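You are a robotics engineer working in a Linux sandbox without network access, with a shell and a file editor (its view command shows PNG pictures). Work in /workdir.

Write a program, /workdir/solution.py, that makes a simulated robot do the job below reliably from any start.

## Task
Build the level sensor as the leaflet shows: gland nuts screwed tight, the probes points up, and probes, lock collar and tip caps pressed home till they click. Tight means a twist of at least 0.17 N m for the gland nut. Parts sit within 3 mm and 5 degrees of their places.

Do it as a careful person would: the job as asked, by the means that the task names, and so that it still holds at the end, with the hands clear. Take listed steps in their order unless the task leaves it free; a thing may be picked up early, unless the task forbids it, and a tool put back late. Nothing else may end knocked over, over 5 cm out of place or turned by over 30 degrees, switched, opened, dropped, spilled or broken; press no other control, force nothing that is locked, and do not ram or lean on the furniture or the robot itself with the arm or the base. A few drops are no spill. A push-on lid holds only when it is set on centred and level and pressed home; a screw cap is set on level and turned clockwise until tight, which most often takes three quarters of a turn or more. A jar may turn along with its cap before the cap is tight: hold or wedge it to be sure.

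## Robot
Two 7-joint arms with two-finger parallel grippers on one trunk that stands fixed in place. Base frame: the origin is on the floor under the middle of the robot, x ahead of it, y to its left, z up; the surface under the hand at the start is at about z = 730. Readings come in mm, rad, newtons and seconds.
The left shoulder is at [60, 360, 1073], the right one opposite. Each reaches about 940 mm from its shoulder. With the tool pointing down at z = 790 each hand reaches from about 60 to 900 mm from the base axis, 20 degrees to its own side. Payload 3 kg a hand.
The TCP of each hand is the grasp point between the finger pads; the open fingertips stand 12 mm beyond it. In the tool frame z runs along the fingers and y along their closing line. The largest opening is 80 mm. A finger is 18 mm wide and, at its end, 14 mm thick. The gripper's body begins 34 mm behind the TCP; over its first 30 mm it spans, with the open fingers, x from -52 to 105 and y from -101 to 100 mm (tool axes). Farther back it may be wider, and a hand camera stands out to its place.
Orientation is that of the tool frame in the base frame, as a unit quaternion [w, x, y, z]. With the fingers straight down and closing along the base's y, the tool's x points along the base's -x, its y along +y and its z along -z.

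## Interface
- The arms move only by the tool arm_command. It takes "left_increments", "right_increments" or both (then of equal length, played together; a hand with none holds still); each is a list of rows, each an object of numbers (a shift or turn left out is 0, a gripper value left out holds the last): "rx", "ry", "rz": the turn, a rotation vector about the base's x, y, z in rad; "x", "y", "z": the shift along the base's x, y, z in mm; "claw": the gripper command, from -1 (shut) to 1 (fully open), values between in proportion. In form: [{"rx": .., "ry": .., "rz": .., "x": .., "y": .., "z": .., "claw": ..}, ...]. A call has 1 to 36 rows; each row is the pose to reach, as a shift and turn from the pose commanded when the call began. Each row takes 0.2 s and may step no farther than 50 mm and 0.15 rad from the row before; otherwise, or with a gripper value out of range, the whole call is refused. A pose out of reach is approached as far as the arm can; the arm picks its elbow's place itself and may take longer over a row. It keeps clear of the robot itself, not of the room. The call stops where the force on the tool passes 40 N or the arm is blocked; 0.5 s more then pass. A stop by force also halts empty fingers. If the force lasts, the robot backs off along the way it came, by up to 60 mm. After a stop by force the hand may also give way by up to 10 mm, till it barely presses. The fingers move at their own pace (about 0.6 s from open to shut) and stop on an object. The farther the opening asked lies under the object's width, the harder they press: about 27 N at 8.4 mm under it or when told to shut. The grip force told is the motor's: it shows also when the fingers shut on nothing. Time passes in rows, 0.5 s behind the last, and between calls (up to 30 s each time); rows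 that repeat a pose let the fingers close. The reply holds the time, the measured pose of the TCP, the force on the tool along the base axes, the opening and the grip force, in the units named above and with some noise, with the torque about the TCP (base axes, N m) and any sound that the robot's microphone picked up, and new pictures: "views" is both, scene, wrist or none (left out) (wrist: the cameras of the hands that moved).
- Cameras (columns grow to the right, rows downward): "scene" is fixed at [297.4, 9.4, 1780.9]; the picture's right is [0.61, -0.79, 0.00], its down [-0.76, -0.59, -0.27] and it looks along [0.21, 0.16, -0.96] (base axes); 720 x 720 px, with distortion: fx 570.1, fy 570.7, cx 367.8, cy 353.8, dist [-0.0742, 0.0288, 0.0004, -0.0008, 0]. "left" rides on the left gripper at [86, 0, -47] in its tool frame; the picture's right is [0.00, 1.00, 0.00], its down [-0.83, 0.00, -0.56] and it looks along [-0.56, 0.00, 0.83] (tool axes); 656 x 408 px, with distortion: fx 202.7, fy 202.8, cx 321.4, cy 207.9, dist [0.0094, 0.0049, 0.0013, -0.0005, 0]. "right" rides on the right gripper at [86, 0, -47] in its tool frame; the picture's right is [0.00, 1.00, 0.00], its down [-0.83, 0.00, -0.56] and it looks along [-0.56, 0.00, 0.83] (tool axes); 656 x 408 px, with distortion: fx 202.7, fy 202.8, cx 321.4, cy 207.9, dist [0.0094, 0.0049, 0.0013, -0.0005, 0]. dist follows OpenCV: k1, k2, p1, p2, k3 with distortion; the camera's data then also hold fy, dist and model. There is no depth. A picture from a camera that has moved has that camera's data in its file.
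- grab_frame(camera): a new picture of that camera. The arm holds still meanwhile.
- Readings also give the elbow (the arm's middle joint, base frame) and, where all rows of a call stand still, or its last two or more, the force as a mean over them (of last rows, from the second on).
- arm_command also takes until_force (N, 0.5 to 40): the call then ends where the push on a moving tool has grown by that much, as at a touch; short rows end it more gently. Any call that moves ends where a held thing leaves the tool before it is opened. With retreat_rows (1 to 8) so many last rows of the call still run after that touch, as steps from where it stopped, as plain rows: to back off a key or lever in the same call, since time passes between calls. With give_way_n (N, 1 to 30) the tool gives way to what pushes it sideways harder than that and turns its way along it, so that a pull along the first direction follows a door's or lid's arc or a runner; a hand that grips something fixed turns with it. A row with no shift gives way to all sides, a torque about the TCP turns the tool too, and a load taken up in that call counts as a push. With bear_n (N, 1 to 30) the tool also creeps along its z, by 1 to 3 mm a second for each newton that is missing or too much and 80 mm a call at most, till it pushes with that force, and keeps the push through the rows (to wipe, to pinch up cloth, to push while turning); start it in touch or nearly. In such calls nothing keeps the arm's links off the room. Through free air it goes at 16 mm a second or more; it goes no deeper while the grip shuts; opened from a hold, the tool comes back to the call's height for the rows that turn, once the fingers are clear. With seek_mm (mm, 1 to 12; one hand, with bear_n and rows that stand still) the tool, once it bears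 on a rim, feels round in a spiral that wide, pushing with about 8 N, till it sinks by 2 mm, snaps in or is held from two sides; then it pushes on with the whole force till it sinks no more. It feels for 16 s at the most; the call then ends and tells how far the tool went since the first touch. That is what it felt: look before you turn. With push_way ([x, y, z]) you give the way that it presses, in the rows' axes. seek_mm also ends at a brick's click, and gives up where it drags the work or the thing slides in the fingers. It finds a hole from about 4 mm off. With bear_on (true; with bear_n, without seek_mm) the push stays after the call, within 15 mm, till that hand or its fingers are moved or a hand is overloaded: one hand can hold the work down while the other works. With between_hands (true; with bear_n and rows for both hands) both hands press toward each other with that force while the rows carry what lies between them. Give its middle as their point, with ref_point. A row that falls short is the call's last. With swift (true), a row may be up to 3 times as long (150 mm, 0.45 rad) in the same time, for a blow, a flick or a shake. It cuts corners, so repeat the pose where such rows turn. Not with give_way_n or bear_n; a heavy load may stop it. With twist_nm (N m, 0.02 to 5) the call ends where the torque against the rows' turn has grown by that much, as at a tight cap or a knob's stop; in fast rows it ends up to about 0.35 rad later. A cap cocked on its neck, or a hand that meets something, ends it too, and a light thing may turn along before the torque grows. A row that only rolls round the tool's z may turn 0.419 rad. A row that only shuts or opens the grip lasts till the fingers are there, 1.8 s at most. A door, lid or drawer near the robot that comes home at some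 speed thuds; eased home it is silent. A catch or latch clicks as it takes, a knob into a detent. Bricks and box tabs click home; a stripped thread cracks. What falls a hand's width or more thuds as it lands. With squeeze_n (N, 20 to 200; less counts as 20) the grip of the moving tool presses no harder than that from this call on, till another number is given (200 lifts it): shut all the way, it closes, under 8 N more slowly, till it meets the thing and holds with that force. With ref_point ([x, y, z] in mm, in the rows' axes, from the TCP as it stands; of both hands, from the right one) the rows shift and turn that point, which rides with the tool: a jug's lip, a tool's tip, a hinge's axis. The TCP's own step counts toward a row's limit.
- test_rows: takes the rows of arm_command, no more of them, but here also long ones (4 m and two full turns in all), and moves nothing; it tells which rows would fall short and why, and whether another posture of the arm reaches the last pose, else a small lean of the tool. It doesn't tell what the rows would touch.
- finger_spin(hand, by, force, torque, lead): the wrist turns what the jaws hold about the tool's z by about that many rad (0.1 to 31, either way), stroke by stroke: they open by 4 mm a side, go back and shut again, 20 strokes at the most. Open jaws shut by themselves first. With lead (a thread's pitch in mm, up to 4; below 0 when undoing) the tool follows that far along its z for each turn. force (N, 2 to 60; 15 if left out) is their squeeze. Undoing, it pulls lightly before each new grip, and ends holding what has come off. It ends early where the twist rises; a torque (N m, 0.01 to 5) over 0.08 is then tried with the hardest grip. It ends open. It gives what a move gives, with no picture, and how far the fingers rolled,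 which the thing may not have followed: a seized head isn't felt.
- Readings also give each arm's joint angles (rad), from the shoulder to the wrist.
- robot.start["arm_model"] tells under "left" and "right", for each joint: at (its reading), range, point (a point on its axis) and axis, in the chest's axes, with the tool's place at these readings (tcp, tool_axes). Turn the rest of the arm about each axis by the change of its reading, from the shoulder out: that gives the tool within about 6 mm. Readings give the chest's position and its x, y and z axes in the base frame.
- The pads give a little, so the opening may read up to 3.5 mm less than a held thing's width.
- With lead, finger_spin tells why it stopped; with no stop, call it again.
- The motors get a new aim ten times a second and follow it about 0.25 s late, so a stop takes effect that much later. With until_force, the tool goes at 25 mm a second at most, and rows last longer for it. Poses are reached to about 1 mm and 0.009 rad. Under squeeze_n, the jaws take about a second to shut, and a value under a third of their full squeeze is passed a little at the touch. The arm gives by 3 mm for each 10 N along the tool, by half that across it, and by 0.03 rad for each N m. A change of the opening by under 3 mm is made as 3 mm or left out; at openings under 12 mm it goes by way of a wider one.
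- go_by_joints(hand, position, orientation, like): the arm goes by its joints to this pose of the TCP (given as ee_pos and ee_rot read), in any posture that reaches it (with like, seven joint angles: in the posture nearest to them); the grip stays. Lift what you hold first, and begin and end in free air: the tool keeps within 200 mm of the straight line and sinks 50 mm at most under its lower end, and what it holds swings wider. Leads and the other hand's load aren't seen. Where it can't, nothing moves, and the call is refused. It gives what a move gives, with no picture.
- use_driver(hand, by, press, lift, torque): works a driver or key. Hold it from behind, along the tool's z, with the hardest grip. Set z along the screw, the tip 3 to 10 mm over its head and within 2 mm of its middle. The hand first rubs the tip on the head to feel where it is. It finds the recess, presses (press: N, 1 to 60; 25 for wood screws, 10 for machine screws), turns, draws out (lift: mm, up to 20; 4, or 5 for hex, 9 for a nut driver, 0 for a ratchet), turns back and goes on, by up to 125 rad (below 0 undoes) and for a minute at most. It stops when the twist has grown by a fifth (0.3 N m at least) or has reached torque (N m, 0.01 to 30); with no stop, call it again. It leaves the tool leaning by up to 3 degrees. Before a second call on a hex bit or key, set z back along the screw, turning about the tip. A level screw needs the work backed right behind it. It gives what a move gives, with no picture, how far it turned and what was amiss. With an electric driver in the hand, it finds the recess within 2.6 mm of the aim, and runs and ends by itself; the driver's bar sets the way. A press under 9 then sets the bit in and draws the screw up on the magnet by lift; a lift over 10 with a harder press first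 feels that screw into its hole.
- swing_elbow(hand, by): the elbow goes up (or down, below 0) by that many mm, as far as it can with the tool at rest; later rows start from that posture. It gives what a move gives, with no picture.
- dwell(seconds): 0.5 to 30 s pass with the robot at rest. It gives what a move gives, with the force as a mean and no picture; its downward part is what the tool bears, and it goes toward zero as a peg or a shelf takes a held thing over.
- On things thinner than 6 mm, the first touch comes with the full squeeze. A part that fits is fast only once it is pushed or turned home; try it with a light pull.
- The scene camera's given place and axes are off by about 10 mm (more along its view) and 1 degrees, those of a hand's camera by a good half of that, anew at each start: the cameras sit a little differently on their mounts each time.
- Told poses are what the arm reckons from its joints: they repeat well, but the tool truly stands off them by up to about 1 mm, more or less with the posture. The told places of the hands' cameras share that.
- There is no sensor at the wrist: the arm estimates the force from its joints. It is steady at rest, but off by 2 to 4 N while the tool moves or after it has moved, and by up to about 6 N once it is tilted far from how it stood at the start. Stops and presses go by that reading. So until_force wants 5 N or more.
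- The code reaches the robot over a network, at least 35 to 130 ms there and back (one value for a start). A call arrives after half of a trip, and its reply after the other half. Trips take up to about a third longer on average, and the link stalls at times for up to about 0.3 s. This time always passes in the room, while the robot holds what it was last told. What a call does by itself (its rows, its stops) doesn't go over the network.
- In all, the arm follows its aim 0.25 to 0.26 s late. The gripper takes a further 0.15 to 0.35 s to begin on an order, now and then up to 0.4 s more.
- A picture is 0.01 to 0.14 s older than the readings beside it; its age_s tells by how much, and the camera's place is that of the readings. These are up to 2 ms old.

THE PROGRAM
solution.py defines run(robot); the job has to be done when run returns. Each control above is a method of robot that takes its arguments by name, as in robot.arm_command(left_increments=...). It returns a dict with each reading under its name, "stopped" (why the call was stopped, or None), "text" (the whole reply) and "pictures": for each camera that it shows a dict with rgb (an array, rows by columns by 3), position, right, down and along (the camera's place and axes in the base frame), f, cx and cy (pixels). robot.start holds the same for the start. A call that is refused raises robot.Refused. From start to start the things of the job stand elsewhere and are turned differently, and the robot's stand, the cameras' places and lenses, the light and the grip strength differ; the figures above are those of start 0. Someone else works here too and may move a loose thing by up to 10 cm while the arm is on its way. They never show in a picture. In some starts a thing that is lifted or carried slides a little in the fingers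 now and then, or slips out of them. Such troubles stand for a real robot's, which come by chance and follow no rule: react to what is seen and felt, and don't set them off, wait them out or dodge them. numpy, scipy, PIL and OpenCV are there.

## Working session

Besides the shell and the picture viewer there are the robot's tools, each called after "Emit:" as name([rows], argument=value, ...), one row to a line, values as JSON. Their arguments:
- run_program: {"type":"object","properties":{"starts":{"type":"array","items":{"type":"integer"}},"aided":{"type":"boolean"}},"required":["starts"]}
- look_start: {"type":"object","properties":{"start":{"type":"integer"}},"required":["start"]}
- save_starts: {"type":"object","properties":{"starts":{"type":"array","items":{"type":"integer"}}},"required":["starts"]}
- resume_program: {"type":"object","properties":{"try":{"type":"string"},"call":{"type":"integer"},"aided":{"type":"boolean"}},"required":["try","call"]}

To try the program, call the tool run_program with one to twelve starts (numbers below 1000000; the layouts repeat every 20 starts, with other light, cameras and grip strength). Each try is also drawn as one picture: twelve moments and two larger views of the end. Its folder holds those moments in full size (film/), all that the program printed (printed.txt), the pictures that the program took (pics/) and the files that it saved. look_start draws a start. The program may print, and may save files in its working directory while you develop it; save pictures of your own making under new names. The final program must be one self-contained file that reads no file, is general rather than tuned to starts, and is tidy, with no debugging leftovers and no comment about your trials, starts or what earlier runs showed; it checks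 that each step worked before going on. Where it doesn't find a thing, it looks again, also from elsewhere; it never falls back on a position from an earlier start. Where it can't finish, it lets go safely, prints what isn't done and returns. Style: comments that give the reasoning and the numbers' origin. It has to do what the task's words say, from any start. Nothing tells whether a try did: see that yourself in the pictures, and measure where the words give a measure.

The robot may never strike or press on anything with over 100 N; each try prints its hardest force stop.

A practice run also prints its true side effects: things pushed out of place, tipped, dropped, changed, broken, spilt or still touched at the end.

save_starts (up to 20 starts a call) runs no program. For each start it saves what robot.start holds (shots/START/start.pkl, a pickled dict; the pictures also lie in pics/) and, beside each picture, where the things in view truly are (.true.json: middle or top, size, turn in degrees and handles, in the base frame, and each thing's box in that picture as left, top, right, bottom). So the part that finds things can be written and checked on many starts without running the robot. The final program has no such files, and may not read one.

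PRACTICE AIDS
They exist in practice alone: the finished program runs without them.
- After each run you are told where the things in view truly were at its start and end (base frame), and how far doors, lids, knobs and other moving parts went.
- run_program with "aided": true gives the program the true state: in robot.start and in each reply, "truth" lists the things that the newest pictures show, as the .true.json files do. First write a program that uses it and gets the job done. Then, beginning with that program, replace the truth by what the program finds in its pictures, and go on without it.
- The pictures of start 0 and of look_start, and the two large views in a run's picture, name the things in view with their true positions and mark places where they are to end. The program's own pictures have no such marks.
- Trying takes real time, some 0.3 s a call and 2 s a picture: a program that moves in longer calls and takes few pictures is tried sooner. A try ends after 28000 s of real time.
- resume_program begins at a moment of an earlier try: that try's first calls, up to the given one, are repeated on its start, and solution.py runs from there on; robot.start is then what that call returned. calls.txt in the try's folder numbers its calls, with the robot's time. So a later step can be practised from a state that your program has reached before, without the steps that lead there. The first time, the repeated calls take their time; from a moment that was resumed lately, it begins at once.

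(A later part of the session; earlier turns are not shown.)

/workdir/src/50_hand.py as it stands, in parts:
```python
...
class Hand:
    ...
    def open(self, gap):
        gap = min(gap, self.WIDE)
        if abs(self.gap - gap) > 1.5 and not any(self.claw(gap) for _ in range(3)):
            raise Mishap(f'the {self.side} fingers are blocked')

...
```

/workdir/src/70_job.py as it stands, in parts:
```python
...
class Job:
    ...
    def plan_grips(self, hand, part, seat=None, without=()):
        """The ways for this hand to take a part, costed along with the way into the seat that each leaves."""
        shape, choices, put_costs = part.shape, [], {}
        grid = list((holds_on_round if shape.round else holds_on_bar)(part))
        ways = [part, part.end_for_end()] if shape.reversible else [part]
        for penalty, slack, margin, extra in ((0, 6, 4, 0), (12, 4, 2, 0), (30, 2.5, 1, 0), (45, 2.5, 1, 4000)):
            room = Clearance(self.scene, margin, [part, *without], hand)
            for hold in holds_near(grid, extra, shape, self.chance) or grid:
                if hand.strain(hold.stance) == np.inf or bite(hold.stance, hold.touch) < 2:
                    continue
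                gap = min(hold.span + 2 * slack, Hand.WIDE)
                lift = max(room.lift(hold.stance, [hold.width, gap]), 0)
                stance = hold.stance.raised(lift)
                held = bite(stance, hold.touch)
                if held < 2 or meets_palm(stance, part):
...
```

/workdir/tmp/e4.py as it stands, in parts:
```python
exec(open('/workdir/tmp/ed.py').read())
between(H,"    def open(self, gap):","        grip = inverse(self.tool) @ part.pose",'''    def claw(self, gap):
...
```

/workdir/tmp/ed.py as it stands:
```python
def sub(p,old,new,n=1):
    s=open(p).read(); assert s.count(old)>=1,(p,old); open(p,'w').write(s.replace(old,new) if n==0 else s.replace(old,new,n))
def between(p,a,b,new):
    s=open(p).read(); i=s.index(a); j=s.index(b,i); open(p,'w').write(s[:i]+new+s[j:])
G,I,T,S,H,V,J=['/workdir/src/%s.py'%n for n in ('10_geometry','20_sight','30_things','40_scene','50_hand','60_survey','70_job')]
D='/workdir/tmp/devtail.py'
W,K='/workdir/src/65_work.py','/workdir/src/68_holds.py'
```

```bash
cd /workdir && sed -n 270,520p src/70_job.py
```

```text
                cramped = self.rooms[1].lift(home, gaps) > may_fall
                across = abs(np.cos(np.radians(stance.yaw - bearing(mouth[:, 0]))))   # the row hides itself lengthwise
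                choices.append(Choice(cost + 12 * cramped + 6 * across, stance.raised(12), home))
        return choices

    def free_spots(self, part):
        """(cost, place, yaws of the hand) for putting a part aside."""
        hand, plank, tabletop = self.hand, self.scene.boards[0], self.crew.tabletop
        if part.shape is PLATE and part.contains(self.scene.slots(plank)[1].middle, 10):
            # The probes keep the hand from the plate's middle. On the gasket's empty ribs it is clear of them.
            return [(0, self.scene.slots(plank)[0].foot, [hand.stance.yaw])]
        edge, things = tabletop.room([part])
        size = part.shape.size / 2
        cost = (np.maximum(size + 140 - things, 0) + 3 * np.maximum(size + 60 - edge, 0) + 1e4 * (edge < 35)
                + np.maximum(abs(tabletop.distance(hand.shoulder) - 530) - 150, 0)
                + 0.1 * tabletop.distance(part.middle))
        if hand in part.failed:   # let the other hand have a go
            cost += 0.5 * np.maximum(np.maximum(*[tabletop.distance(each.shoulder) for each in self.crew.hands]), 700)
        return [(1e4 - score, np.array([*place, TABLE]), range(0, 360, 30))
                for score, place, _ in tabletop.chart.peaks(lambda _: 1e4 - cost, [0], 60, 8)]

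    def set_down(self):
        """Put the load on a free spot. A part that can only go in upright is put as upright as the hand
        can lean near the table; the others may also lie, and a probe has to."""
        hand, part, shape = self.hand, self.hand.load, self.hand.load.shape
        tilts = [-90, 90] if shape is PROBE else [0, -90, 90] if shape.round and shape.height > 20 else [0]
        aims = [wrap(upright_lean(hand.grip) + tilt) for tilt in tilts] if abs(hand.grip[1, 2]) < 0.5 else [0]
        leans = {(lean, abs(lean - aim) + 0.2 * abs(lean)) for aim in aims for lean in np.clip(aim, -20, (50, 70))}
        room, choices = Clearance(self.scene, 3, [part], hand), []
        for (cost, spot, yaws), (lean, lean_cost) in itertools.product(self.free_spots(part), leans):
            for yaw in yaws:
                turned_so = Stance(np.zeros(3), yaw, lean).pose @ hand.grip
                points = carry(turned_so, shape.solids[0][0])
                stance = Stance(spot - (*points.mean(0)[:2], points[:, 2].min()), yaw, lean)
                lift = max(room.lift(stance, [hand.gap + 9], hand.load_points), 0)
                awkward = self.chance.uniform(0, 1 + 10 * part.detours)
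                if shape.round and tilt_of(turned_so) > 45:   # it is best taken up again leaning in from its top
                    again = Stance(spot + turned_so[:3, 2] * shape.height / 3, bearing(turned_so[:, 2]), 48)
                    awkward += min(hand.strain(again) + 100 * (room.lift(again.raised(25), [20]) > 0), 100)
                if lift < 8:
                    choices.append(Choice(cost + 3 * lean_cost + lift + hand.strain(stance) + awkward,
                                          stance.raised(lift + STANDOFF), stance.raised(lift)))
        part.detours += 1
        hand.travel(choices)
        hand.lower(STANDOFF + 8, force=6, pace=3)
        hand.release()

    def site_head(self):
        """Stand the head between the boards where both hands reach it at full height, with room
        for them all round. Tells whether it stands so."""
        head, tabletop = self.work.head, self.crew.tabletop
        self.tidy_up(HEAD)
        if not self.hand.load:
            self.locate(HEAD)
        edge, things = tabletop.room([head])
        x, y = np.moveaxis(tabletop.chart.xy, 2, 0)
        far = np.maximum(*[tabletop.distance(hand.shoulder) for hand in self.crew.hands])
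        between = (self.scene.boards[1].foot[1] < y) & (y < self.scene.boards[0].foot[1])

        def merit(yaw):
            to_edge, to_things = (tabletop.least_along(layer, yaw, 2 * PITCH) for layer in (edge, things))
            shortfalls = ((far - 680, 1), (170 - to_things, 0.5), (88 - to_things, 5), (62 - to_edge, 5),
                          (420 - x, 1), (self.scene.table[0, 0] + 115 - x, 5))
            return (1e4 * between - 0.1 * far - 0.3 * abs(yaw)
                    - sum(weight * np.maximum(short, 0) for short, weight in shortfalls))

        score, place, yaw = tabletop.chart.peaks(merit, [0, -20, -40], 50)[0]
        if not self.hand.load:
            now = merit(wrap(bearing(head.pose[:, 0]), 180))[tabletop.distance(head.foot) < 8].max()
            if now > score - 15 and tilt_of(head.pose) < 4:
                head.pose, self.fresh = frame((*head.foot[:2], TABLE), bearing(head.pose[:, 0])), None
                head.pose = with_gland_ahead(head, self.inspect())
                return True
            self.fetch(head)
        hand = self.hand
        stances = [carrying(hand.grip, frame((*place, TABLE)), yaw + turn) for turn in (0, 180)]
        hand.travel([Choice(hand.strain(stance) + 0.1 * abs(hand.wound(stance).yaw - hand.stance.yaw),
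                            stance.raised(12), stance) for stance in stances])
        hand.lower(22, force=7, pace=3)
        hand.release()
        return False

    # -- Building ------------------------------------------------------------

    def build_in(self, seat):
        """One go at getting a part into its seat; tells whether it is home."""
        work, self.snaps = self.work, self.link.snaps
        self.tidy_up(seat.shape)
        if not self.hand.load:
            spare = self.spare(seat.shape)
            self.crew.turn_to(self.crew.hand_for(spare.middle) if spare and not self.goes else self.hand)
            views, part = self.inspect(), work.built.get(seat)
            if self.goes and (seat not in work.clicked or seat in work.doubted):   # a click is proof enough
                part = work.found_in(seat, views)
            part = part or self.locate(seat.shape)
            if not work.is_in(part, seat):
                work.fast.discard(seat)
            elif work.is_home(work.built.setdefault(seat, part), seat):
                part.pose = work.home(seat)
                return True
            if seat.fastening != 'screw' or seat not in work.built:
                self.fetch(part, seat)

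        hand = self.hand
        if hand.load and not work.is_in(hand.load, seat):
            work.built.pop(seat, None)
            self.rooms = [Clearance(self.scene, margin, [hand.load]) for margin in (1.5, 4)]
            choices = self.plan_puts(hand, seat, hand.grip)
            if not choices or hand.offers > 1 + (seat.shape is PROBE):
                hand.load.failed += [hand] * (hand.offers > 0)
                self.set_down()
                return False
            self.offer(seat, choices)
        self.fresh = None
        {'lay': self.lay, 'screw': self.screw, 'click': self.click}[seat.fastening](seat)
        return False

    def offer(self, seat, choices):
        """Bring the load to its seat and feel for the way in."""
        hand, part, work = self.hand, self.hand.load, self.work
        hand.offers, self.fresh = hand.offers + 1, None
        if not part.shape.round:   # a bar hides the work from the camera, so look from beside it
            choices = [each._replace(stance=each.stance.shifted(side * 80 * each.stance.pose[:3, 1] + 15 * UP))
                       for each in choices for side in (-1, 1)]
        choice = hand.travel(choices)
        view = hand.look()
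        if self.regard(view) < 0.3 and part.shape is PROBE:
            hand.offers = PATIENCE
            raise Mishap('the probe hangs askew in the fingers')
        if not work.track([view]) and abs(choice.then.lean) < 25 and hand.offers == 1:
            work.find_again(hand)

        mouth, yaw = work.mouth(seat), choice.then.yaw
        if not part.shape.round:
            yaw += wrap(bearing(mouth[:, 0]) - bearing(part.pose[:, 0]), 180)
        hover, depth = 10, min(0.25 * (seat.mouth - seat.foot), 8) + 1.5
        hand.move(carrying(hand.grip, mouth, yaw).raised(hover), pace=20)
        # A probe finds its hole from 1.2 mm off, the other parts from 1.8. Pads and
        # camera fix the foot better sideways than in the direction of the view.
        reach, doubt, tries = (1.2, (1.8, 0.9), 24) if part.shape is PROBE else (1.8, (1.5, 1.1), 9)
        target, misses = frame(mouth[:3, 3], yaw), []
        while len(misses) < tries:
            aim = carry(target, (*next_try(misses, reach, doubt), 0))
            hand.settle(lambda: aim + UP * hover - part.foot)
            misses.append(carry(inverse(target), part.foot)[:2])
            hand.lower(hover + depth + 2, force=6, pace=2)
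            if part.foot[2] < aim[2] - depth + 1.5:
                return
            if part.foot[2] > aim[2] + 1:   # nothing is there to touch: the part has slid down in the fingers
                hand.regrip(frame(UP * (aim[2] - part.foot[2])) @ part.pose)
            hover = HOVER
            hand.rise(aim[2] + hover + 1.5 - part.foot[2])
        self.withdraw(seat, 'did not go in')

    def withdraw(self, seat, reason):
        hand, part = self.hand, self.hand.load
        hand.rise(TABLE + seat.mouth + 15 - part.foot[2])
        if part.shape is CAP:
            hand.regrip(part.end_for_end().pose)   # its ends look much alike: it may be the closed one
        raise Mishap(f'the {seat} {reason}')

    def let_go(self, seat, pose):
        part = self.work.built[seat] = self.hand.load
        self.hand.release()
        part.pose = pose

    def lay(self, seat):
        """Let the part down as far as the hand can follow; it slides the rest."""
        hand = self.hand
        depth = hand.load.foot[2] - TABLE - seat.foot
        room = Clearance(self.scene, 1.5, [hand.load])
        hindered = room.lift(hand.stance.raised(-depth), [hand.gap, hand.gap + 9])
        hand.lower(depth - max(hindered, -1), force=9, pace=2)
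        self.let_go(seat, self.work.home(seat))

    def click(self, seat):
        hand, part, work, idle = self.hand, self.hand.load, self.work, self.hand.push
        home = TABLE + seat.foot
        stuck = hand.lower(part.foot[2] - home - 9, force=8) and part.foot[2] > home + 16
        for force in (18, 23, 28):   # the fits take at 10 to 20 N
            if self.link.snaps == self.snaps and not stuck:
                hand.lower(max(part.foot[2] - home, 0) + 8, force=max(force - hand.push + idle, 5), pace=1.5)
        if self.link.snaps == self.snaps and seat not in work.fast:
            self.withdraw(seat, 'did not click')
        work.doubted = [other for other in work.doubted if other != seat]
        work.fast.add(seat)
        # The arm is a spring of 0.3 mm a newton along the tool and half that across it. Take off the
        # push, all but what its reading may be off: a pull of 7 N would draw the probe.
        hand.rise((hand.push - idle - 4) * 0.15 * (1 + abs(hand.tool[2, 2])))
        self.let_go(seat, work.home(seat))

    def screw(self, seat):
        hand, work = self.hand, self.work
        if hand.load:
            hand.lower(hand.load.foot[2] - TABLE - seat.foot - 4.5, force=5, pace=1.5)
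            self.let_go(seat, hand.load.pose)
        nut = work.built[seat]
        place = np.array([*work.mouth(seat)[:2, 3], nut.foot[2] + NUT.hold + PAD_MIDDLE])
        if abs(hand.stance.lean) > 4 or np.linalg.norm(hand.stance.place - place) > 5:
            hand.travel([Choice(hand.strain(stance), stance, gap=NUT.width + 9)
                         for stance in (Stance(place, yaw) for yaw in range(0, 360, 30))])
        hand.move(Stance(place, hand.stance.yaw), pace=5)
        hand.settle(lambda: place - hand.stance.place)
        for _ in range(3):
            # The thread's pitch is 1.5 mm. The torque asked leaves room over the 0.17 N m that count as tight.
            stopped = self.link.call('finger_spin', hand=hand.side, by=31, force=15, torque=0.25, lead=1.5)
            twist = re.search(r'about ([\d.]+) N m', str(stopped))
            if 'rose to the torque' in str(stopped) or twist and float(twist.group(1)) >= 0.2:
                work.fast.add(seat)
            if stopped or hand.stance.place[2] < TABLE + seat.foot + NUT.hold:
                break

    def build(self):
        if not (self.persist(self.take_stock) and self.persist(self.site_head)):
            return
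        for _ in range(2 * len(SEATS)):   # some may have to be pressed again
            seat = self.work.next_seat()
            if not seat:
                return
            self.work.done.discard(seat)
            if not self.persist(self.build_in, seat):
                return
            self.work.done.add(seat)

    def clear_hands(self):
        for hand in sorted(self.crew.hands, key=lambda hand: hand is not self.hand):
            try:
                if hand.load:
                    self.set_down()
                hand.park()
            except Mishap as mishap:
                print(f'Could not clear the {hand.side} hand: {mishap}.')

    def report(self):
        missing = [str(seat) for seat in SEATS if not (self.work and seat in self.work.done)]
        if self.work and self.work.loose:
            missing.append('a click fit that was heard to come loose')
        print('Not done: ' + '; '.join(missing) + '.' if missing else 'The level sensor is built.')


def run(robot):
    job = Job(robot)
    job.build()
    job.clear_hands()
    job.report()
```

```bash
cd /workdir && cat src/50_hand.py; cat tmp/build.py; cat tmp/devtail.py
```

```text
# ---------------------------------------------------------------------------
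# The hands.
# ---------------------------------------------------------------------------

class Mishap(Exception):
    """Something went wrong that another go may put right."""

    weight = 1   # how many goes it counts for


class NoWay(Mishap):
    """None of the ways to do something is clear and in reach."""


class NotFound(Mishap):
    """A thing is nowhere on the table."""

    weight = 6


class Link:
    """The robot, its newest readings, and how often a click fit was heard to take or to come loose."""

    def __init__(self, robot):
        self.robot, self.reading, self.snaps, self.pops = robot, robot.start, 0, 0

    def call(self, control, **arguments):
        try:
            self.reading = getattr(self.robot, control)(**arguments)
        except self.robot.Refused as refusal:
            raise Mishap(f'the robot refused a move: {refusal}') from None
        heard = str(self.reading.get('heard', ''))
        self.snaps, self.pops = self.snaps + heard.count('snap'), self.pops + heard.count('pop')
        return self.reading['stopped']


# One way to do something: the stance to go to, one that has to be in reach from
# there, the opening to arrive with and the width that the fingers will shut on.
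Choice = namedtuple('Choice', 'cost stance then gap width', defaults=(None, None, None))


class Hand:
    WIDE = 80.
    SPAN = 712.   # from the shoulder to the wrist; the stretched arm makes 719

    def __init__(self, link, scene, side):
        self.link, self.scene, self.side = link, scene, side
        self.leftward = 1 if side == 'left' else -1
        self.shoulder = np.array(link.reading['chest position']) + (60, 360 * self.leftward, 0)
        self.rest = np.array([330., 90 + 470 * self.leftward, 1100.])   # out of the other hand's way
        self.easy_joints = list(link.reading[side + '_joint angles'])
        self.lens = Lens(link.reading['pictures'][side])
        self.margin = 30.   # until the camera is calibrated, things may stand 15 mm off
        self.load = self.grip = self.load_width = None   # the part in the fingers and its pose in tool axes
        self.offers = 0                                  # how often it has been brought to its seat in this grip

    @property
    def tool(self):
        w, *xyz = self.link.reading[self.side + '_ee_rot']
        return pose_of(self.link.reading[self.side + '_ee_pos'], Rotation.from_quat([*xyz, w]).as_matrix())

    @property
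    def gap(self):
        return self.link.reading[self.side + '_finger_gap']

    @property
    def push(self):
        return self.link.reading[self.side + '_ft_force'][2]

    @property
    def stance(self):
        return self.wound(Stance.of(self.tool))

    @property
    def load_points(self):
        return carry(self.grip, self.load.shape.skin) if self.load else ()

    def twist(self, stance):
        """How far the last joint is from the middle of its range, which runs 164 degrees each way."""
        return wrap(stance.yaw - bearing(stance.place - self.shoulder) + 45 * self.leftward)

    def wound(self, stance):
        """The same pose, with the whole turns of its yaw as the wrist has them."""
        return stance._replace(yaw=bearing(stance.place - self.shoulder) - 45 * self.leftward + self.twist(stance))

    def posture(self, stance):
        """With the elbow up: the wrist's place from the shoulder, the axis that it rolls about and the one that it
        bends about. It is 207 mm behind the TCP and 88 mm aside; upper arm and forearm are 327 and 393 mm long."""
        along = stance.pose[:3, 2]
        behind = stance.place - 207 * along - self.shoulder
        aside = outward = unit(behind - (behind @ along) * along)
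        for _ in range(2):
            wrist = behind - 88 * aside
            span = np.linalg.norm(wrist)
            dip = np.arccos(wrist[2] / span) + np.arccos(np.clip((span ** 2 + 393 ** 2 - 327 ** 2) / 786 / span, -1, 1))
            forearm = frame(yaw=bearing(wrist), tilt=np.degrees(dip) + 12)[:3, 2]   # the elbow is set off by 12 degrees
            aside = unit(forearm - (forearm @ along) * along) * np.sign(forearm @ outward)
        return wrist, forearm, np.cross(aside, along)

    def forearm_points(self, stance):
        """The wrist is a drum 110 mm thick; the forearm comes to it on the side toward the other arm."""
        wrist, forearm, hinge = self.posture(stance)
        axes = np.array([forearm, np.cross(hinge, forearm), -self.leftward * hinge])
        return self.shoulder + wrist + FOREARM @ axes

    def strain(self, stance):
        """A cost for stances near the limits of the arm or the room."""
        wrist, forearm, _ = self.posture(stance)
        pose, span, twist = stance.pose, np.linalg.norm(wrist), abs(self.twist(stance))
        if not 200 < span < self.SPAN or twist > 150 or not self.scene.within_room(carry(pose, HAND_CORNERS)):
            return np.inf
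        # The wrist bends only one way from straight: down and toward the robot.
        bend = np.cross(forearm, pose[:3, 2]) @ heading(bearing(wrist) + 90)
        return (0.5 * max(span - self.SPAN + 25, 0) + 0.02 * twist + 0.2 * max(twist - 120, 0)
                + 100 * max(0.1 - bend, 0))

    def rows(self, path):
        start, last, rows = self.tool, np.zeros(3), []
        for stance in path:
            turn = Rotation.from_matrix(stance.pose[:3, :3] @ start[:3, :3].T).as_rotvec()
            if np.linalg.norm(turn - last) > np.pi:   # past half a turn, the vector would jump
                turn *= 1 - 2 * np.pi / np.linalg.norm(turn)
            last = turn
            rows.append(dict(zip(('x', 'y', 'z', 'rx', 'ry', 'rz'), [*(stance.place - start[:3, 3]), *turn])))
        return rows

    def send(self, rows, **options):
        """Play rows. With until_force, tells whether they ended at a touch; any other stop is a mishap."""
        rows = [{name: float(value) for name, value in row.items()} for row in rows]
        stopped = self.link.call('arm_command', **{self.side + '_increments': rows}, **options)
        upset = stopped and 'until_force' not in options
        if self.load:
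            self.load.pose = self.tool @ self.grip
            if upset:
                self.link.call('dwell', seconds=1.5)   # for the fingers to close, if they are empty
            if not self.shut_on(self.load_width):
                lost, self.load = self.load, None
                self.scene.lose(lost)
                raise Mishap(f'the {lost.shape.name} slipped out of the fingers')
        if upset:
            raise Mishap(f'the {self.side} arm was stopped: {stopped}')
        return bool(stopped)

    def shut_on(self, width):
        return abs(self.gap + 0.5 - width) < 2   # the pads give by about 0.5 mm

    def claw(self, gap):
        """Drive the fingers; tells whether they were left to finish. A stop by force halts them."""
        return not self.link.call('arm_command', **{self.side + '_increments': [{'claw': float(gap / 40 - 1)}]})

    def open(self, gap):
        gap = min(gap, self.WIDE)
        if abs(self.gap - gap) > 1.5 and not any(self.claw(gap) for _ in range(3)):
            raise Mishap(f'the {self.side} fingers are blocked')

    def take(self, part, width):
        if not (self.claw(0) and self.shut_on(width)):
            self.open(max(self.gap, width) + 8)
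            raise Mishap(f'the fingers did not shut on the {part.shape.name}')
        grip = inverse(self.tool) @ part.pose
        if part.shape is not HEAD and abs(grip[1, 2]) < 0.5:   # flat pads centre a thing and turn it parallel
            grip = frame((grip[0, 3], 0, grip[2, 3]), tilt=np.degrees(np.arctan2(grip[0, 2], grip[2, 2])))
        self.load, self.grip, self.load_width, self.offers = part, grip, width, 0
        part.pose = self.tool @ grip

    def regrip(self, pose):
        """Take note that the load sits otherwise in the fingers."""
        self.load.pose, self.grip = pose, inverse(self.tool) @ pose

    def release(self):
        self.load = None
        self.open(self.load_width + 9)

    def follow(self, *stances, pace=40.):
        """Go through these stances, `pace` mm to a row; tells whether the arm got there."""
        path = path_through([self.stance, *map(self.wound, stances)], pace, 7)
        for first in range(0, len(path), 35):
            stretch = path[first:first + 35]
            rows = self.rows(stretch)
            self.send(rows + rows[-1:])
            short = inverse(self.tool) @ stretch[-1].pose
            if np.linalg.norm(short[:3, 3]) > 8 or Rotation.from_matrix(short[:3, :3]).magnitude() > 0.06:
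                return False
        return True

    def move(self, stance, pace):
        if not self.follow(stance, pace=pace):
            raise NoWay(f'the {self.side} arm fell short')

    def settle(self, miss):
        """Shift till miss() is nought. The arm falls short of a small step, so it may take some goes."""
        for _ in range(3):
            if np.linalg.norm(miss()) > 0.3:
                self.send([dict(zip('xyz', miss()))] * 2)

    def rise(self, by):
        if by > 0.1:
            self.send([{'z': z} for z in spread(0, by, 15)[1:]])

    def lower(self, by, force, pace=4.):
        """Go straight down till the push has grown by `force`; tells whether it did."""
        return by > 0.1 and self.send([{'z': -z} for z in spread(0, by, max(pace, by / 35))[1:]], until_force=force)

    def route(self, goal, gap, room):
        """The way across from over the start to over the goal, no higher than the things on it call for.
        A load is kept low, so that it hasn't far to fall, but over any small part that may have strayed."""
        start, goal = self.stance, self.wound(goal)
        inner = [start, goal]
        if abs(goal.yaw - start.yaw) > 20:   # a hand that leans far can't swing round, nor one near a wall
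            inner = [end._replace(lean=np.clip(end.lean, -35, 35)) for end in inner]
            if not all(self.scene.within_room(carry(step.pose, HAND_CORNERS)) for step in path_through(inner, 30, 10)):
                inner = [end._replace(place=np.r_[np.clip(end.place[:2], *self.scene.table + ((0, 220), (-220, -220))),
                                                  end.place[2]]) for end in inner]
        corners = [end.raised(-end.place[2]) for end in (start, *inner, goal)]
        steps, load = [corners[0], *path_through(corners, 12, 4)], self.load_points
        over = 18 if self.load else 8   # a load may slide down by 9 mm
        needs = np.array([room.lift(step, [gap], load) + over for step in steps])
        needs[0] = room.lift(steps[0], [self.gap, (self.gap + gap) / 2, gap], load) + over
        ends = np.maximum([start.place[2], goal.place[2]], needs[[0, -1]])
        if self.load:
            needs[[0, -1]] = ends
            needs = np.maximum(needs, [TABLE + 32 - carry(step.pose, load)[:, 2].min() for step in steps])
            away = np.abs(np.subtract.outer(*[np.arange(len(steps))] * 2))
            heights = (needs - 18 * np.maximum(away - 2, 0)).max(1)   # it climbs steeply, and is up two steps early
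        else:
            heights = np.linspace(*np.maximum(ends, needs.max()), len(steps))
        return [step.raised(height) for step, height in zip(steps, heights)]

    def reaches(self, way, ends):
        path = [way[0], *path_through(way, 90, 20)[-33:], *map(self.wound, ends)]
        rows = [{name: float(value) for name, value in row.items()} for row in self.rows(path)]
        return 'fall short' not in self.link.robot.test_rows(**{self.side + '_increments': rows})['text']

    def travel(self, choices, untangled=False):
        """Go by the cheapest of the choices that the arm can follow through, and return it."""
        room, failed = Clearance(self.scene, self.margin, [self.load], self), []
        for choice in sorted((each for each in choices if each.cost < np.inf), key=lambda each: each.cost):
            goal, gap = choice.stance, choice.gap or self.gap
            if len(failed) > 20 or any(np.abs(goal.pose - other.pose)[:3, :3].max() < 0.1
                                       and apart(goal.place, other.place) < 30 for other in failed):
                continue
            way = self.route(goal, gap, room)
            if self.reaches(way, [goal, choice.then or goal]):
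                self.rise(way[0].place[2] - self.stance.place[2])
                self.open(gap)
                if self.follow(*way[1:], pace=25 if self.load else 40):
                    self.raise_elbow(30 if room.lift(goal, [gap]) > 0 else 160)
                    # The way down is so slow that a hit would stay under 100 N.
                    if way[-1].place[2] < goal.place[2] + 0.5 or self.follow(goal, pace=14):
                        return choice
            failed.append(goal)
        if failed and not untangled:
            self.untangle()
            return self.travel(choices, untangled=True)
        raise NoWay(f'the {self.side} arm found no way to where it has to go')

    def raise_elbow(self, allowed):
        """Left to itself the elbow drifts sideways, where the wall and the tall parts are."""
        aside = heading(bearing(carry(self.tool, (0, 0, -207)) - self.shoulder) + 90)
        if abs((self.link.reading[self.side + '_elbow'] - self.shoulder) @ aside) > allowed:
            with suppress(Mishap):
                self.link.call('swing_elbow', hand=self.side, by=250)

    def untangle(self):
        """Get back to a posture like the first. The move may sag by 50 mm, and the leaflet is 265 mm high."""
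        height = TABLE + 340 + (self.load.shape.size if self.load else 0) / 2
        self.rise(height - self.stance.place[2])
        if self.stance.place[2] > height - 20:
            self.link.call('go_by_joints', hand=self.side, position=[*map(float, self.rest[:2]), float(height + 30)],
                           orientation=[0, 0, 1, 0], like=self.easy_joints)

    def park(self):
        if apart(self.stance.place, self.rest) > 20:
            self.travel([Choice(abs(yaw), Stance(self.rest, yaw)) for yaw in (0, -45, 45)])

    def look(self):
        picture = self.link.robot.grab_frame(camera=self.side)['pictures'][self.side]
        return View(picture, self.lens, self.tool, self.gap)

    def look_round(self, target, count, rise=25., without=(), best_slant=30.):
        """Pictures of a place from different sides, as near as the surroundings allow. `rise` is the
        least height of the TCP over it. A slant of 30 degrees shows top and side, in the picture's middle."""
        gap, load = self.gap if self.load else self.WIDE, self.load_points
        room = Clearance(self.scene, self.margin, [self.load], self)
        blocking, choices = self.scene.relief(2, [self.load, *without]), []
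        for yaw, ahead in itertools.product(range(0, 360, 15), (130, 70, 25, -20, -70)):
            stance = Stance(target + heading(yaw) * ahead + UP * rise, yaw)
            stance = self.wound(stance.raised(max(room.lift(stance, [gap], load) + 9, 0)))
            sight = carry(stance.pose, (86, 0, -47)) - target
            slant = np.degrees(np.arctan2(86 - ahead, sight[2]))
            hidden = slant < -3 or blocking.depth_of(target + np.linspace(0.15, 1, 60)[:, None] * sight) > 0
            cost = 0.3 * np.linalg.norm(sight) + abs(slant - best_slant) + 80 * hidden + self.strain(stance)
            choices.append(Choice(cost, stance, gap=gap))

        views, yaws = [], []
        for _ in range(count):
            def further_cost(yaw):
                alike = sum(max(75 - abs(wrap(yaw - used)), 0) for used in yaws)
                return 1.5 * alike + 0.1 * abs(yaw - self.stance.yaw)
            chosen = self.travel([each._replace(cost=each.cost + further_cost(each.stance.yaw)) for each in choices])
            yaws.append(chosen.stance.yaw)
            views.append(self.look())
        return views


# build.py [limit [drop-dict [most [statefile]]]]
import glob,sys
s=''.join(open(f).read() for f in sorted(glob.glob('/workdir/src/*.py')))
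a=sys.argv[1:]+[None]*4
if a[0]: s+=open('/workdir/tmp/devtail.py').read()+'_LIMIT = %s\n_DROP = %s\n_MOST = %s\n_STATE = %r\n_SEED = 0\n'%(a[0],a[1] or '{}',a[2] or 1,a[3])
open('/workdir/solution.py','w').write(s); compile(s,'s','exec'); print(len(s.split('\n')),'lines')


# ======== DEV ========
import pickle as _pk, time as _tm, traceback as _tb, random as _rd
np.set_printoptions(suppress=True, precision=1, linewidth=200)
_LOG = open('log.txt', 'w'); _ST = dict(n=0, pic=0, job=None, truth=[], drop=None, drops={})
def _log(*a):
    j = _ST['job']
    print('%6.1f #%d' % (j.link.reading['time_s'] if j else 0, _ST['n']), *a, file=_LOG, flush=True)
def _P(p): return '%s %s t%.0f' % (p.shape.name, p.middle, tilt_of(p.pose))
def _T(p):
    key = p.shape.name.split()[-1]
    c = [t for t in _ST['truth'] if key in t['name']]
    if not c: return ''
    t = min(c, key=lambda t: np.linalg.norm(p.middle - t['centre']))
    return 'err %s truetilt %s' % (p.middle - t['centre'], t['tilt'])
class _Robot:
    def __init__(s, r): s._r = r; s.start = r.start; s.Refused = r.Refused
    def __getattr__(s, name):
        def f(**k):
            _ST['n'] += 1
            j = _ST['job']; h = k.get('hand') or ('left' if 'left_increments' in k else 'right')
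            if name == 'arm_command' and _ST['drop'] is not None and j.hand.load and 'until_force' not in k:
                rows = k[h + '_increments']
                if not any('claw' in r for r in rows):
                    if _ST['drop'] < len(rows):
                        i = _ST['drop']; rows = rows[:i] + [dict(r, claw=min((j.hand.gap + 8) / 40 - 1, 1)) for r in (rows + rows[-1:] * 3)[i:i + 3]]
                        getattr(s._r, name)(**{h + '_increments': rows[:36]}); _ST['n'] += 1; _ST['drop'] = None
                        r = dict(getattr(s._r, name)(**{h + '_increments': [{'claw': -1.}]}), stopped='INJECTED: the held thing left the tool')
                        _log('    INJECTED DROP', j.hand.load.shape.name, r[h + '_ee_pos']); return r
                    _ST['drop'] -= len(rows)
            r = getattr(s._r, name)(**k)
            if name == 'grab_frame': _ST['truth'] = r.get('truth') or []
            elif name == 'test_rows':
                if 'fall short' in r['text']: _log('   test:', r['text'][:170])
            elif r['stopped'] or r.get('heard') or name in ('finger_spin', 'swing_elbow'):
                _log('   ', name, np.round(k.get('until_force', 0)), r[h + '_ee_pos'], r[h + '_ft_force'], r[h + '_finger_gap'], str(r['stopped']).replace('the force on the tool changed by as much as was asked', 'TOUCH#').split('#')[0][:150], r.get('heard', ''), r.get('fingers rolled', ''))
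            return r
        return f
def _wrap(cls, name, after=None, before=None):
    old = getattr(cls, name)
    def new(self, *a, **k):
        if before: before(self, *a, **k)
        try: r = old(self, *a, **k)
        except Mishap as m:
            if not getattr(m, 'told', 0): m.told = 1; _log('MISHAP in', name, m)
            raise
        if after: after(self, r, *a, **k)
        return r
    setattr(cls, name, new)
def _look(self):
    r = self.link.robot.grab_frame(camera=self.side); p = r['pictures'][self.side]; _ST['pic'] += 1
    j = _ST['job']
    _pk.dump(dict(picture=dict(p, rgb=cv2.imencode('.png', p['rgb'])[1]), tool=self.tool, gap=self.gap, side=self.side, gain=self.lens.gain, mount=self.lens.mount, truth=r.get('truth'), table=j.scene.table,
                  parts=[(q.shape.name, q.pose) for q in j.scene.boards + j.scene.parts], load=self.load and (self.load.shape.name, self.load.pose)), open('v%03d.pkl' % _ST['pic'], 'wb'))
    s = self.stance; _log('  look v%03d' % _ST['pic'], self.side, s.place, '%.0f %.0f' % (s.yaw, s.lean), 'q', np.array(self.link.reading[self.side + '_joint angles']))
    return View(p, self.lens, self.tool, self.gap)
Hand.look = _look
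_wrap(Crew, 'survey', lambda s, r: _log('SURVEY', [h.lens.mount for h in s.hands], s.scene.table.ravel(), *['\n     ' + _P(p) for p in s.scene.parts if p.shape.small or p.shape in (HEAD, LEAFLET)], 'astray', len(s.scene.astray)))
_wrap(Job, 'build_in', lambda s, r, seat: r and _log('DONE', seat), lambda s, seat: _log('==', seat, 'go', s.goes, 'DOUBTED' * (seat in s.work.doubted)))
_wrap(Job, 'site_head', None, lambda s: _log('== site', s.goes))
_wrap(Scene, 'best', lambda s, r, *a, **k: _log('  best %.2f' % r.score, _P(r.part), _T(r.part)))
_wrap(Work, 'track', lambda s, r, v: _log('  track', r, s.head.foot, '%.1f' % bearing(s.head.pose[:, 0])))
_wrap(Work, 'found_in', lambda s, r, seat, v: _log('  found_in', r and (carry(inverse(s.head.pose), r.foot) - (seat.stud * PITCH, 0, seat.foot), 't%.1f' % tilt_of(r.pose), _T(r)), 'clicks', s.link.snaps, s.link.pops))
def _after_take(s, r, p, w):
    _log('  take', _P(p), s.side, 'gap', s.gap, 'stance', s.stance.place, '%.0f %.0f %.0f' % s.stance[1:], 'grip', s.grip[:3, 3], 'up %.0f' % upright_lean(s.grip))
    key = p.shape.name.split()[-1]; n = _ST['drops'].get(key, 0)
    _ST['drop'] = None
    if p not in _ST['job'].work.built.values() and n < _MOST and _ST['rd'].random() < _DROP.get(key, _DROP.get('*', 0)):
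        _ST['drop'] = _ST['rd'].randrange(1, 26); _ST['drops'][key] = n + 1
_wrap(Hand, 'take', _after_take)
def _before_regard(s, v): _ST['grip'] = s.hand.grip; _ST['fits'] = []
def _after_regard(s, r, v):
    f = _ST.pop('fits'); n = (len(f) - 1) // 3
    _log('  regard steady %.2f z %.2f free %.2f' % (f[0].score, max([x.score for x in f[1:1 + min(n, 9)]] + [0]), max([x.score for x in f[1 + min(n, 9):]] + [0])), 'dfoot', s.hand.grip[:3, 3] - _ST['grip'][:3, 3], 'dlean %.1f' % (upright_lean(s.hand.grip) - upright_lean(_ST['grip'])), _T(s.hand.load))
_wrap(Job, 'regard', _after_regard, _before_regard)
_bie = by_its_ends
def by_its_ends(p, *a):
    r = _bie(p, *a); _log('  ends %.2f' % r.score, _P(r.part), _T(r.part), 'flip' * int(r.part.axis @ p.axis < 0)); return r
def _after_fit(s, r, part, views, *a, **k):
    if 'fits' in _ST: _ST['fits'].append(r)
    else:
        who = [f.name for f in _tb.extract_stack(limit=4)[:2]]
        if who[1] in ('pick', 'track', 'find_leaflet', 'find_point'): _log('    fit(%s) %.2f' % (who[1], r.score), part.shape.name, 'd', r.part.middle - part.middle, 'axis %.0f' % bearing(r.part.axis) if who[1] == 'find_point' else '')
_wrap(Scene, 'fit', _after_fit)
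for _c, _ns in ((Job, ('pick', 'offer', 'set_down', 'lay', 'click', 'screw', 'make_room', 'shove')), (Crew, ('search',)), (Work, ('find_again',))):
    for _n in _ns: _wrap(_c, _n, None, (lambda n: lambda s, *a, **k: _log(' ', n, *[_P(x) for x in a if isinstance(x, Part)], k or ''))(_n))
_wrap(Job, 'plan_grips', lambda s, r, hand, part, *a: _log('  plan', hand.side, part.shape.name, len(r), '%.0f' % least(r)))
_wrap(Hand, 'untangle', None, lambda s: _log('  UNTANGLE', s.side))
_wrap(Hand, 'follow', lambda s, r, *a, **k: r or _log('  FELL SHORT', s.stance.place, a[-1].place))
_wrap(Hand, 'release', lambda s, r: _log('  release', s.stance.place, '%.0f %.0f' % s.stance[1:3]))
_init = Job.__init__
def _new_init(s, r): _init(s, r); _ST['job'] = s
Job.__init__ = _new_init
_SH = [HEAD, GASKET, PLATE, SPACER, NUT, PROBE, COLLAR, CAP, LEAFLET, ROD_BOARD, SLEEVE_BOARD, *SLEEVES.values()]
_CL = [Part, Scene, Tabletop, Chart, Seat]
def _ids(j): return _SH + _CL + j.crew.hands
def _save(s, seat):
    if s.goes or seat in s.work.doubted: return
    ids = _ids(s)
    class PK(_pk.Pickler):
        def persistent_id(_, o):
            for i, x in enumerate(ids):
                if o is x: return i
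    w = {k: v for k, v in s.work.__dict__.items() if k not in ('link', 'scene')}
    PK(open('state%02d.pkl' % _ALL.index(seat), 'wb')).dump(dict(scene=s.scene.__dict__, work=w, top={k: v for k, v in s.crew.tabletop.__dict__.items() if k in ('bare', 'corners')}, sounds=(s.link.snaps, s.link.pops), side=s.hand.side,
        hands=[(h.lens.gain, h.lens.mount, h.easy_joints) for h in s.crew.hands], t=s.link.reading['time_s'], n=_ST['n']))
    _log('STATE', _ALL.index(seat))
_wrap(Job, 'build_in', None, _save)
_ALL = SEATS[:]
def _restore(robot, f):
    robot.start = dict(robot.start, pictures={h: robot.grab_frame(camera=h)['pictures'][h] for h in ('left', 'right')})
    def stock(s):
        ids = _ids(s)
        class UP_(_pk.Unpickler):
            def persistent_load(_, i): return ids[i]
        st = UP_(open(f, 'rb')).load()
        s.scene.__dict__.update(st['scene']); s.work = Work(s.link, s.scene, None); s.work.__dict__.update(st['work']); s.link.snaps, s.link.pops = st['sounds']
        s.crew.tabletop = t = Tabletop.__new__(Tabletop); t.__dict__.update(st['top']); t.scene, t.chart = s.scene, Chart((600, 250), 800, 5); t.cells = np.dstack([t.chart.xy, np.zeros(t.chart.xy.shape[:2])])
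        for h, (g, m, q) in zip(s.crew.hands, st['hands']): h.lens.gain, h.lens.mount, h.easy_joints, h.margin = g, m, q, 12.
        s.crew.hand = s.crew.hands[st['side'] == 'right']
        return True
    Job.take_stock, Job.site_head = stock, lambda s: True
_run = run
def run(robot):
    global SEATS
    _ST['rd'] = _rd.Random(int(abs(robot.start['pictures']['scene']['rgb'].astype(float).sum())) + _SEED)
    robot = _Robot(robot)
    if _STATE: _restore(robot, _STATE)
    SEATS = SEATS[:_LIMIT]
    try: _run(robot)
    except Exception:
        _log(_tb.format_exc()); raise
    _log('END')
```

```bash
cd /workdir && cat tmp/t69.py; python tmp/build.py; time python tmp/t69.py
```

```text
exec(open('/workdir/tmp/dev.py').read())
for run,n,k in (('020_start28',182,0),('020_start32',None,0)):
    if n is None:
        import re
        L=open('runs/020_start32/log.txt').read(); n=int(re.findall(r'look v(\d+)',L[:L.index('make_room tip cap')])[-1])
    v=lv(run,n); j=withtop(fakejob(v),run); p=min(named(v,'cap'),key=lambda p:p.middle[2]); seat=SEATS[-1]
    for i in range(3):
        t=time.time(); c=sorted(j.plan_grips(j.crew.right,p,seat),key=lambda c:c.cost); print(run,p.middle,len(c),'%.1fs'%(time.time()-t))
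        for x in c[:3]: print('   %.0f'%x.cost,x.then.place,np.array(x.then[1:]),x.gap,x.width)
    t=time.time(); c=j.plan_grips(j.crew.left,p,seat); print(len(c),time.time()-t)
2108 lines
020_start28 [805.67 -51.09 735.8 ] 7 1.0s
   259 [804.87 -51.25 744.46] [191.63  11.69   0.15] 29.628390263506876 22.0
   260 [804.9  -51.3  744.44] [196.16  11.39   0.19] 31.052133282551786 22.0
   261 [802.33 -51.36 743.72] [190.53   5.1   -0.44] 29.285078506372155 22.0
020_start28 [805.67 -51.09 735.8 ] 3 0.9s
   236 [810.93 -50.61 747.17] [181.64  10.43   2.33] 27.50751348293968 22.0
   303 [810.8  -50.83 748.  ] [172.1   12.14  -2.87] 30.505195938902073 22.0
   310 [807.21 -51.28 747.38] [188.    21.81  -2.36] 28.48841761614239 22.0
020_start28 [805.67 -51.09 735.8 ] 5 0.9s
   251 [810.99 -50.6  746.23] [180.42   9.6    2.21] 27.8933795964857 22.0
   261 [810.57 -50.77 746.11] [190.38  15.61   2.61] 29.23528040941452 22.0
   281 [802.33 -51.53 745.42] [196.13   5.71  -2.28] 31.042791195191842 22.0
0 0.7005181312561035
020_start32 [644.76 -75.24 735.8 ] 2 2.7s
   312 [646.78 -75.06 749.03] [370.4   30.45   3.19] 31.833230706485505 22.0
   322 [644.18 -76.32 750.76] [370.18  32.19   2.61] 31.9021615528272 22.0
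020_start32 [644.76 -75.24 735.8 ] 1 2.7s
   299 [649.29 -73.8  746.95] [366.43  27.33   1.22] 33.080309369580334 22.0
020_start32 [644.76 -75.24 735.8 ] 0 2.7s
0 1.8465330600738525
real	0m13.861s
user	0m13.937s
sys	0m0.116s
```

```bash
cd /workdir && cat src/60_survey.py
```

```text
# ---------------------------------------------------------------------------
# Taking stock: cameras, boards, leaflet and loose parts.
# ---------------------------------------------------------------------------

def balance_white(view):
    """Set the camera's gains by the green of the table."""
    chart = Chart((600, 200), 200, 8)
    pixels = view.project(np.dstack([chart.xy, np.full(chart.xy.shape[:2], TABLE)]))
    colours = np.stack([sample(view.raw[..., i], pixels) for i in range(3)], -1)[sample(view.clear_of(), pixels) > 0]
    green = colours[colours[:, 1] > colours[:, ::2].max(1)]
    if len(green) < 100:
        raise Mishap('the table is not in sight')
    view.lens.gain = TABLE_RGB / np.median(green, 0)
    view.balance()


def find_boards(views):
    """The board of the probes, on the left, and that of the sleeves."""
    chart, masks = Chart((600, 200), 750, 5), [view.clear_of() for view in views]
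    layer = chart.of('wood', TABLE + BOARD_HEIGHT, views, masks) - chart.of('table', TABLE, views, masks)
    found = chart.peaks(lambda yaw: chart.patch(layer, yaw, 260, 250, 20), np.arange(-32, 33, 4), 250, 2)
    if found[1][0] < 0.6:   # a board on the bare table would score 2
        raise Mishap('the two boards are not in sight')
    return [Part(shape, frame((*place, TABLE), yaw))
            for shape, (_, place, yaw) in zip((ROD_BOARD, SLEEVE_BOARD), sorted(found, key=lambda peak: -peak[1][1]))]


def find_leaflet(scene, views):
    """At each height the sheet is a white line, further back the higher it is; under and over it there is none."""
    chart, masks = Chart((750, 250), 450, 8), [view.clear_of() for view in views]
    layers = {z: chart.of('white', TABLE + z, views, masks, unseen=0.4) for z in (-15, 15, 70, 130, 190, 248, 280)}

    def score(yaw):
        total = 0
        for z, layer in layers.items():
            back = z * np.tan(np.radians(LEAFLET_LEAN))
            line = chart.cover(layer, yaw, 8, 420, back)
            beyond_ends = 8 * chart.cover(layer, yaw, 8, 480, back) - 7 * line
            total = total + (line - beyond_ends if 0 < z < LEAFLET.height else -line)
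        return total

    _, place, yaw = chart.peaks(score, np.arange(-45, 46, 3), 100)[0]
    fit = scene.fit(Part(LEAFLET, frame((*place, TABLE), yaw)), views, (15, 15, 0, 0, 0, 4), masks,
                    reaches=(10, 6, 4, 3, 3))
    if fit.score < 0.25:
        raise Mishap('the leaflet is not in sight')
    return fit.part


def calibrate(plank, views):
    """Find the camera's true mount and the board's true place at once: only the right mount puts the board in the
    same place from all sides. The pads, which are too near to be found at first, then fix it more finely.
    Returns the board's pose."""
    found = np.zeros(10)   # the mount; the board's shift and turn

    def board_alone(step, view):
        x = found + step
        return [(view.project(carry(plank.pose @ frame(x[6:9], x[9]), plank.shape.solids[0][0]), x[:6]), 'wood')]

    def with_pads(step, view):
        pads = [block((-9, 9), side * (view.gap / 2 + np.array([0.1, 9.2])), (-5.5, 9.3)) for side in (-1, 1)]
        return board_alone(step, view) + [(view.project(carry(view.tool, pad), (found + step)[:6]), 'black')
                                          for pad in pads]

    for outlines, doubt, reaches, needed in (
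            (board_alone, (6, 6, 9, 0.8, 0.8, 0.8, 12, 12, 0, 3), (24, 14, 8, 4, 2), 0.7),
            (with_pads, (4, 4, 4, 0.8, 0.8, 0.8, 3, 3, 1, 1), (8, 4, 2, 2), 0.55)):
        masks = [view.clear_of(fingers=outlines is board_alone) for view in views]
        step, on_edges = adjust(outlines, doubt, views, masks, reaches)
        if on_edges < needed:
            raise Mishap(f'the outline of the {plank.shape.name} does not fit')
        found += step
    views[0].lens.mount = found[:6]
    return plank.pose @ frame((*found[6:8], 0), found[9])


def with_gland_ahead(head, views):
    """The head's body is the same both ways round; the black cable gland tells its ends apart."""
    ways = [head.pose, head.pose @ frame(yaw=180)]
    blackness = []
    for pose in ways:
        body, gland = Part(HEAD, pose).solids[:2]
        seen = [np.zeros(0)]
        for view in views:
            zone = np.zeros(view.light.shape, np.uint8)
            view.paint(zone, gland, 1)
            seen.append(view.look('black')[zone * view.clear_of([body]) > 0])
        seen = np.concatenate(seen)
        blackness.append(seen.mean() if len(seen) > 40 else 0.2)
    if abs(blackness[0] - blackness[1]) < 0.13:
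        raise Mishap('the cable gland is not in sight')
    return ways[np.argmax(blackness)]


class Tabletop:
    """Where the bare table is, for finding room to put things."""

    def __init__(self, scene, views, head):
        self.scene, self.chart = scene, Chart((600, 250), 800, 5)
        self.cells = np.dstack([self.chart.xy, np.zeros(self.chart.xy.shape[:2])])
        solids = scene.solids()
        green = self.chart.of('table', TABLE, views, [view.clear_of(solids) for view in views]) > 0.5
        inner = self.chart.xy[cv2.erode(np.uint8(green), np.ones((5, 5))) > 0]   # 10 mm in, and free of specks
        self.corners = np.percentile(inner, (0.3, 99.7), 0) + ((-10,), (10,))
        under_things = Relief([solid for part in scene.parts if part.shape.small or part is head
                               for solid in part.solids], 25).at(self.cells) > TABLE
        self.bare = cv2.morphologyEx(np.uint8(green | under_things), cv2.MORPH_CLOSE, np.ones((3, 3))) > 0

    def room(self, without):
        """For each cell, how far it is to the end of the bare table, and to anything that stands up."""
        top = self.scene.relief(3, without).at(self.cells)
        return [self.chart.step * cv2.distanceTransform(np.uint8(free), cv2.DIST_L2, 5)
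                for free in (self.bare & (top <= TABLE), top <= TABLE + BOARD_HEIGHT)]

    def distance(self, place):
        return np.linalg.norm(self.chart.xy - place[:2], axis=2)

    def least_along(self, layer, yaw, length):
        """The least value of the layer along a line through each cell."""
        half = length / 2 / self.chart.step
        line = np.zeros((2 * int(half) + 3,) * 2, np.uint8)
        ends = [tuple(int(round(int(half) + 1 + side * half * value)) for value in heading(yaw)[1::-1])
                for side in (-1, 1)]
        return cv2.erode(layer, cv2.line(line, *ends, 1))


class Crew:
    """Both hands with their cameras. It finds things, and keeps the scene up to date."""

    def __init__(self, robot):
        self.link, self.scene = Link(robot), Scene()
        self.hands = self.left, self.right = [Hand(self.link, self.scene, side) for side in ('left', 'right')]
        self.hand = self.left   # only one hand is over the table at a time
        self.tabletop = None
        self.measured = None    # the part last examined, while no hand has gone for it
        self.overlooks = 0

    def turn_to(self, hand):
        self.hand = hand
        (self.right if hand is self.left else self.left).park()
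        return hand

    def hand_for(self, place):
        """The nearer hand; the right one takes a wider share, as the boards stand left of the middle."""
        return self.right if apart(place, self.right.shoulder) < apart(place, self.left.shoulder) + 90 else self.left

    @property
    def elsewhere(self):
        """A shift that makes each new search look from other places."""
        return 50 * heading(100 * self.overlooks) * (self.overlooks > 1)

    def overlook(self):
        """A picture from each hand, high over its half of the table."""
        self.overlooks, views = self.overlooks + 1, []
        for hand, y in sorted(zip(self.hands, (420, -130)), key=lambda pair: pair[0] is not self.hand):
            hand.travel([Choice(0, Stance(self.elsewhere + (400, y, 1110), 0), gap=Hand.WIDE)])
            views.append(hand.look())
        return views

    def survey(self):
        """Calibrate the cameras and take stock. Returns the sensor head."""
        scene = self.scene
        scene.boards, scene.parts, scene.astray = [], [], []
        overviews = self.overlook()
        for view in overviews:
            balance_white(view)
        scene.boards = find_boards(overviews)
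        scene.parts = [find_leaflet(scene, overviews)]

        views = overviews[:]
        for hand, plank in zip((self.right, self.left), scene.boards[::-1]):
            scene.parts += scene.slots(plank)
            close = self.turn_to(hand).look_round(plank.middle, 4, 160 + 15 * self.overlooks, scene.parts + [plank])
            scene.move_board(plank, calibrate(plank, close))
            hand.margin = 12.
            views += close
            for shape, count in ((NUT, 3), (COLLAR, 1), (CAP, 3)) if plank.shape is SLEEVE_BOARD else ():
                found = scene.discover(shape, plank.middle, 240, close, count)
                scene.parts += found
                scene.astray += [Part(shape, plank.pose) for _ in range(count - len(found))]
        scene.parts[0] = find_leaflet(scene, overviews)
        for head in scene.discover(HEAD, (scene.boards[0].middle + scene.boards[1].middle) / 2, 400, views, 1):
            scene.parts.append(head)
            self.tabletop = Tabletop(scene, views, head)
            scene.table = self.tabletop.corners
            return head
        raise Mishap('the sensor head is not in sight')

    def check_boards(self):
        """The boards are loose, too."""
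        views = self.overlook()
        for plank, rough in zip(self.scene.boards, find_boards(views)):
            fit = self.scene.fit(rough, views, (8, 8, 0, 0, 0, 3), [view.clear_of() for view in views],
                                 reaches=(8, 4, 2, 2))
            if fit.score > SEEN and np.abs(fit.part.solids[0] - plank.solids[0]).max() > 5:
                self.scene.move_board(plank, fit.part.pose)

    def search(self, part, everywhere):
        """Look for a part that has gone astray round the place where it was last, and then, if
        asked, all over the table. Tells whether it was found."""
        scene, shape, last = self.scene, part.shape, part.pose
        self.check_boards()
        (front, right), (_, left) = scene.table
        grid = itertools.product((front + 120, front + 360), spread(right + 130, left - 130, 250))
        further = sorted(grid, key=lambda place: apart(place, part.middle)) if everywhere else []
        for place in [part.middle[:2], *further]:
            place = np.array([*place, TABLE + 10]) + self.elsewhere * everywhere
            try:
                views = self.turn_to(self.hand_for(place)).look_round(place, 4, 140 + shape.size / 2, best_slant=18)
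            except NoWay:
                continue
            for found in scene.discover(shape, place, 160 + shape.size / 2, views, 2):
                scene.regain(part, found.pose)
                if self.examine(part):
                    return True
                part.pose = last
        part.sought = True
        return False

    def examine(self, part):
        """Measure from close by how a part lies. Tells whether it is there; if not, it counts as astray."""
        shape, scene, hand = part.shape, self.scene, self.turn_to(self.hand_for(part.middle))
        top = part.middle + UP * part.stands_tall * (shape.height / 2 - 40)
        extent = np.ptp(part.solids[0][:, :2], axis=0).max()
        views = hand.look_round(top, 3 if shape.round else 2, 25 + 30 * part.stands_tall + extent / 3, [part])
        guesses = [part] + sum(scene.spots(shape, part.middle, 30, views, 1, [part]) if shape.small else [], [])
        fit = scene.best(guesses, views, [part])
        moved = apart(fit.part.middle, part.middle)
        there = fit.score > SEEN * (0.75 if moved < 2 else 1) and moved < 35
        if there and shape is PROBE and not fit.part.stands_tall:
            part.pose = fit.part.pose
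            for z in (0, PROBE.height):
                views += hand.look_round(carry(part.pose, UP * z), 2, 35, [part])
            fit = by_its_ends(part, views, scene.masks(part, views, [part]))
            there = fit.score > SEEN
        if not there:
            scene.lose(part)
            return False
        part.pose, self.measured = fit.part.pose, part
        return True
```

```bash
cd /workdir && python - <<'E'
exec(open('tmp/ed.py').read())
sub(J,"""        for penalty, slack, margin, extra in ((0, 6, 4, 0), (12, 4, 2, 0), (30, 2.5, 1, 0), (45, 2.5, 1, 4000)):
""","""        last_resort = [(45, 2.5, 1, 4000)] * bool(part.failed)   # making room comes first
        for penalty, slack, margin, extra in [(0, 6, 4, 0), (12, 4, 2, 0), (30, 2.5, 1, 0), *last_resort]:
""")
E
awk 'length>120' src/*.py; python tmp/build.py 17
```

```text
2248 lines
```

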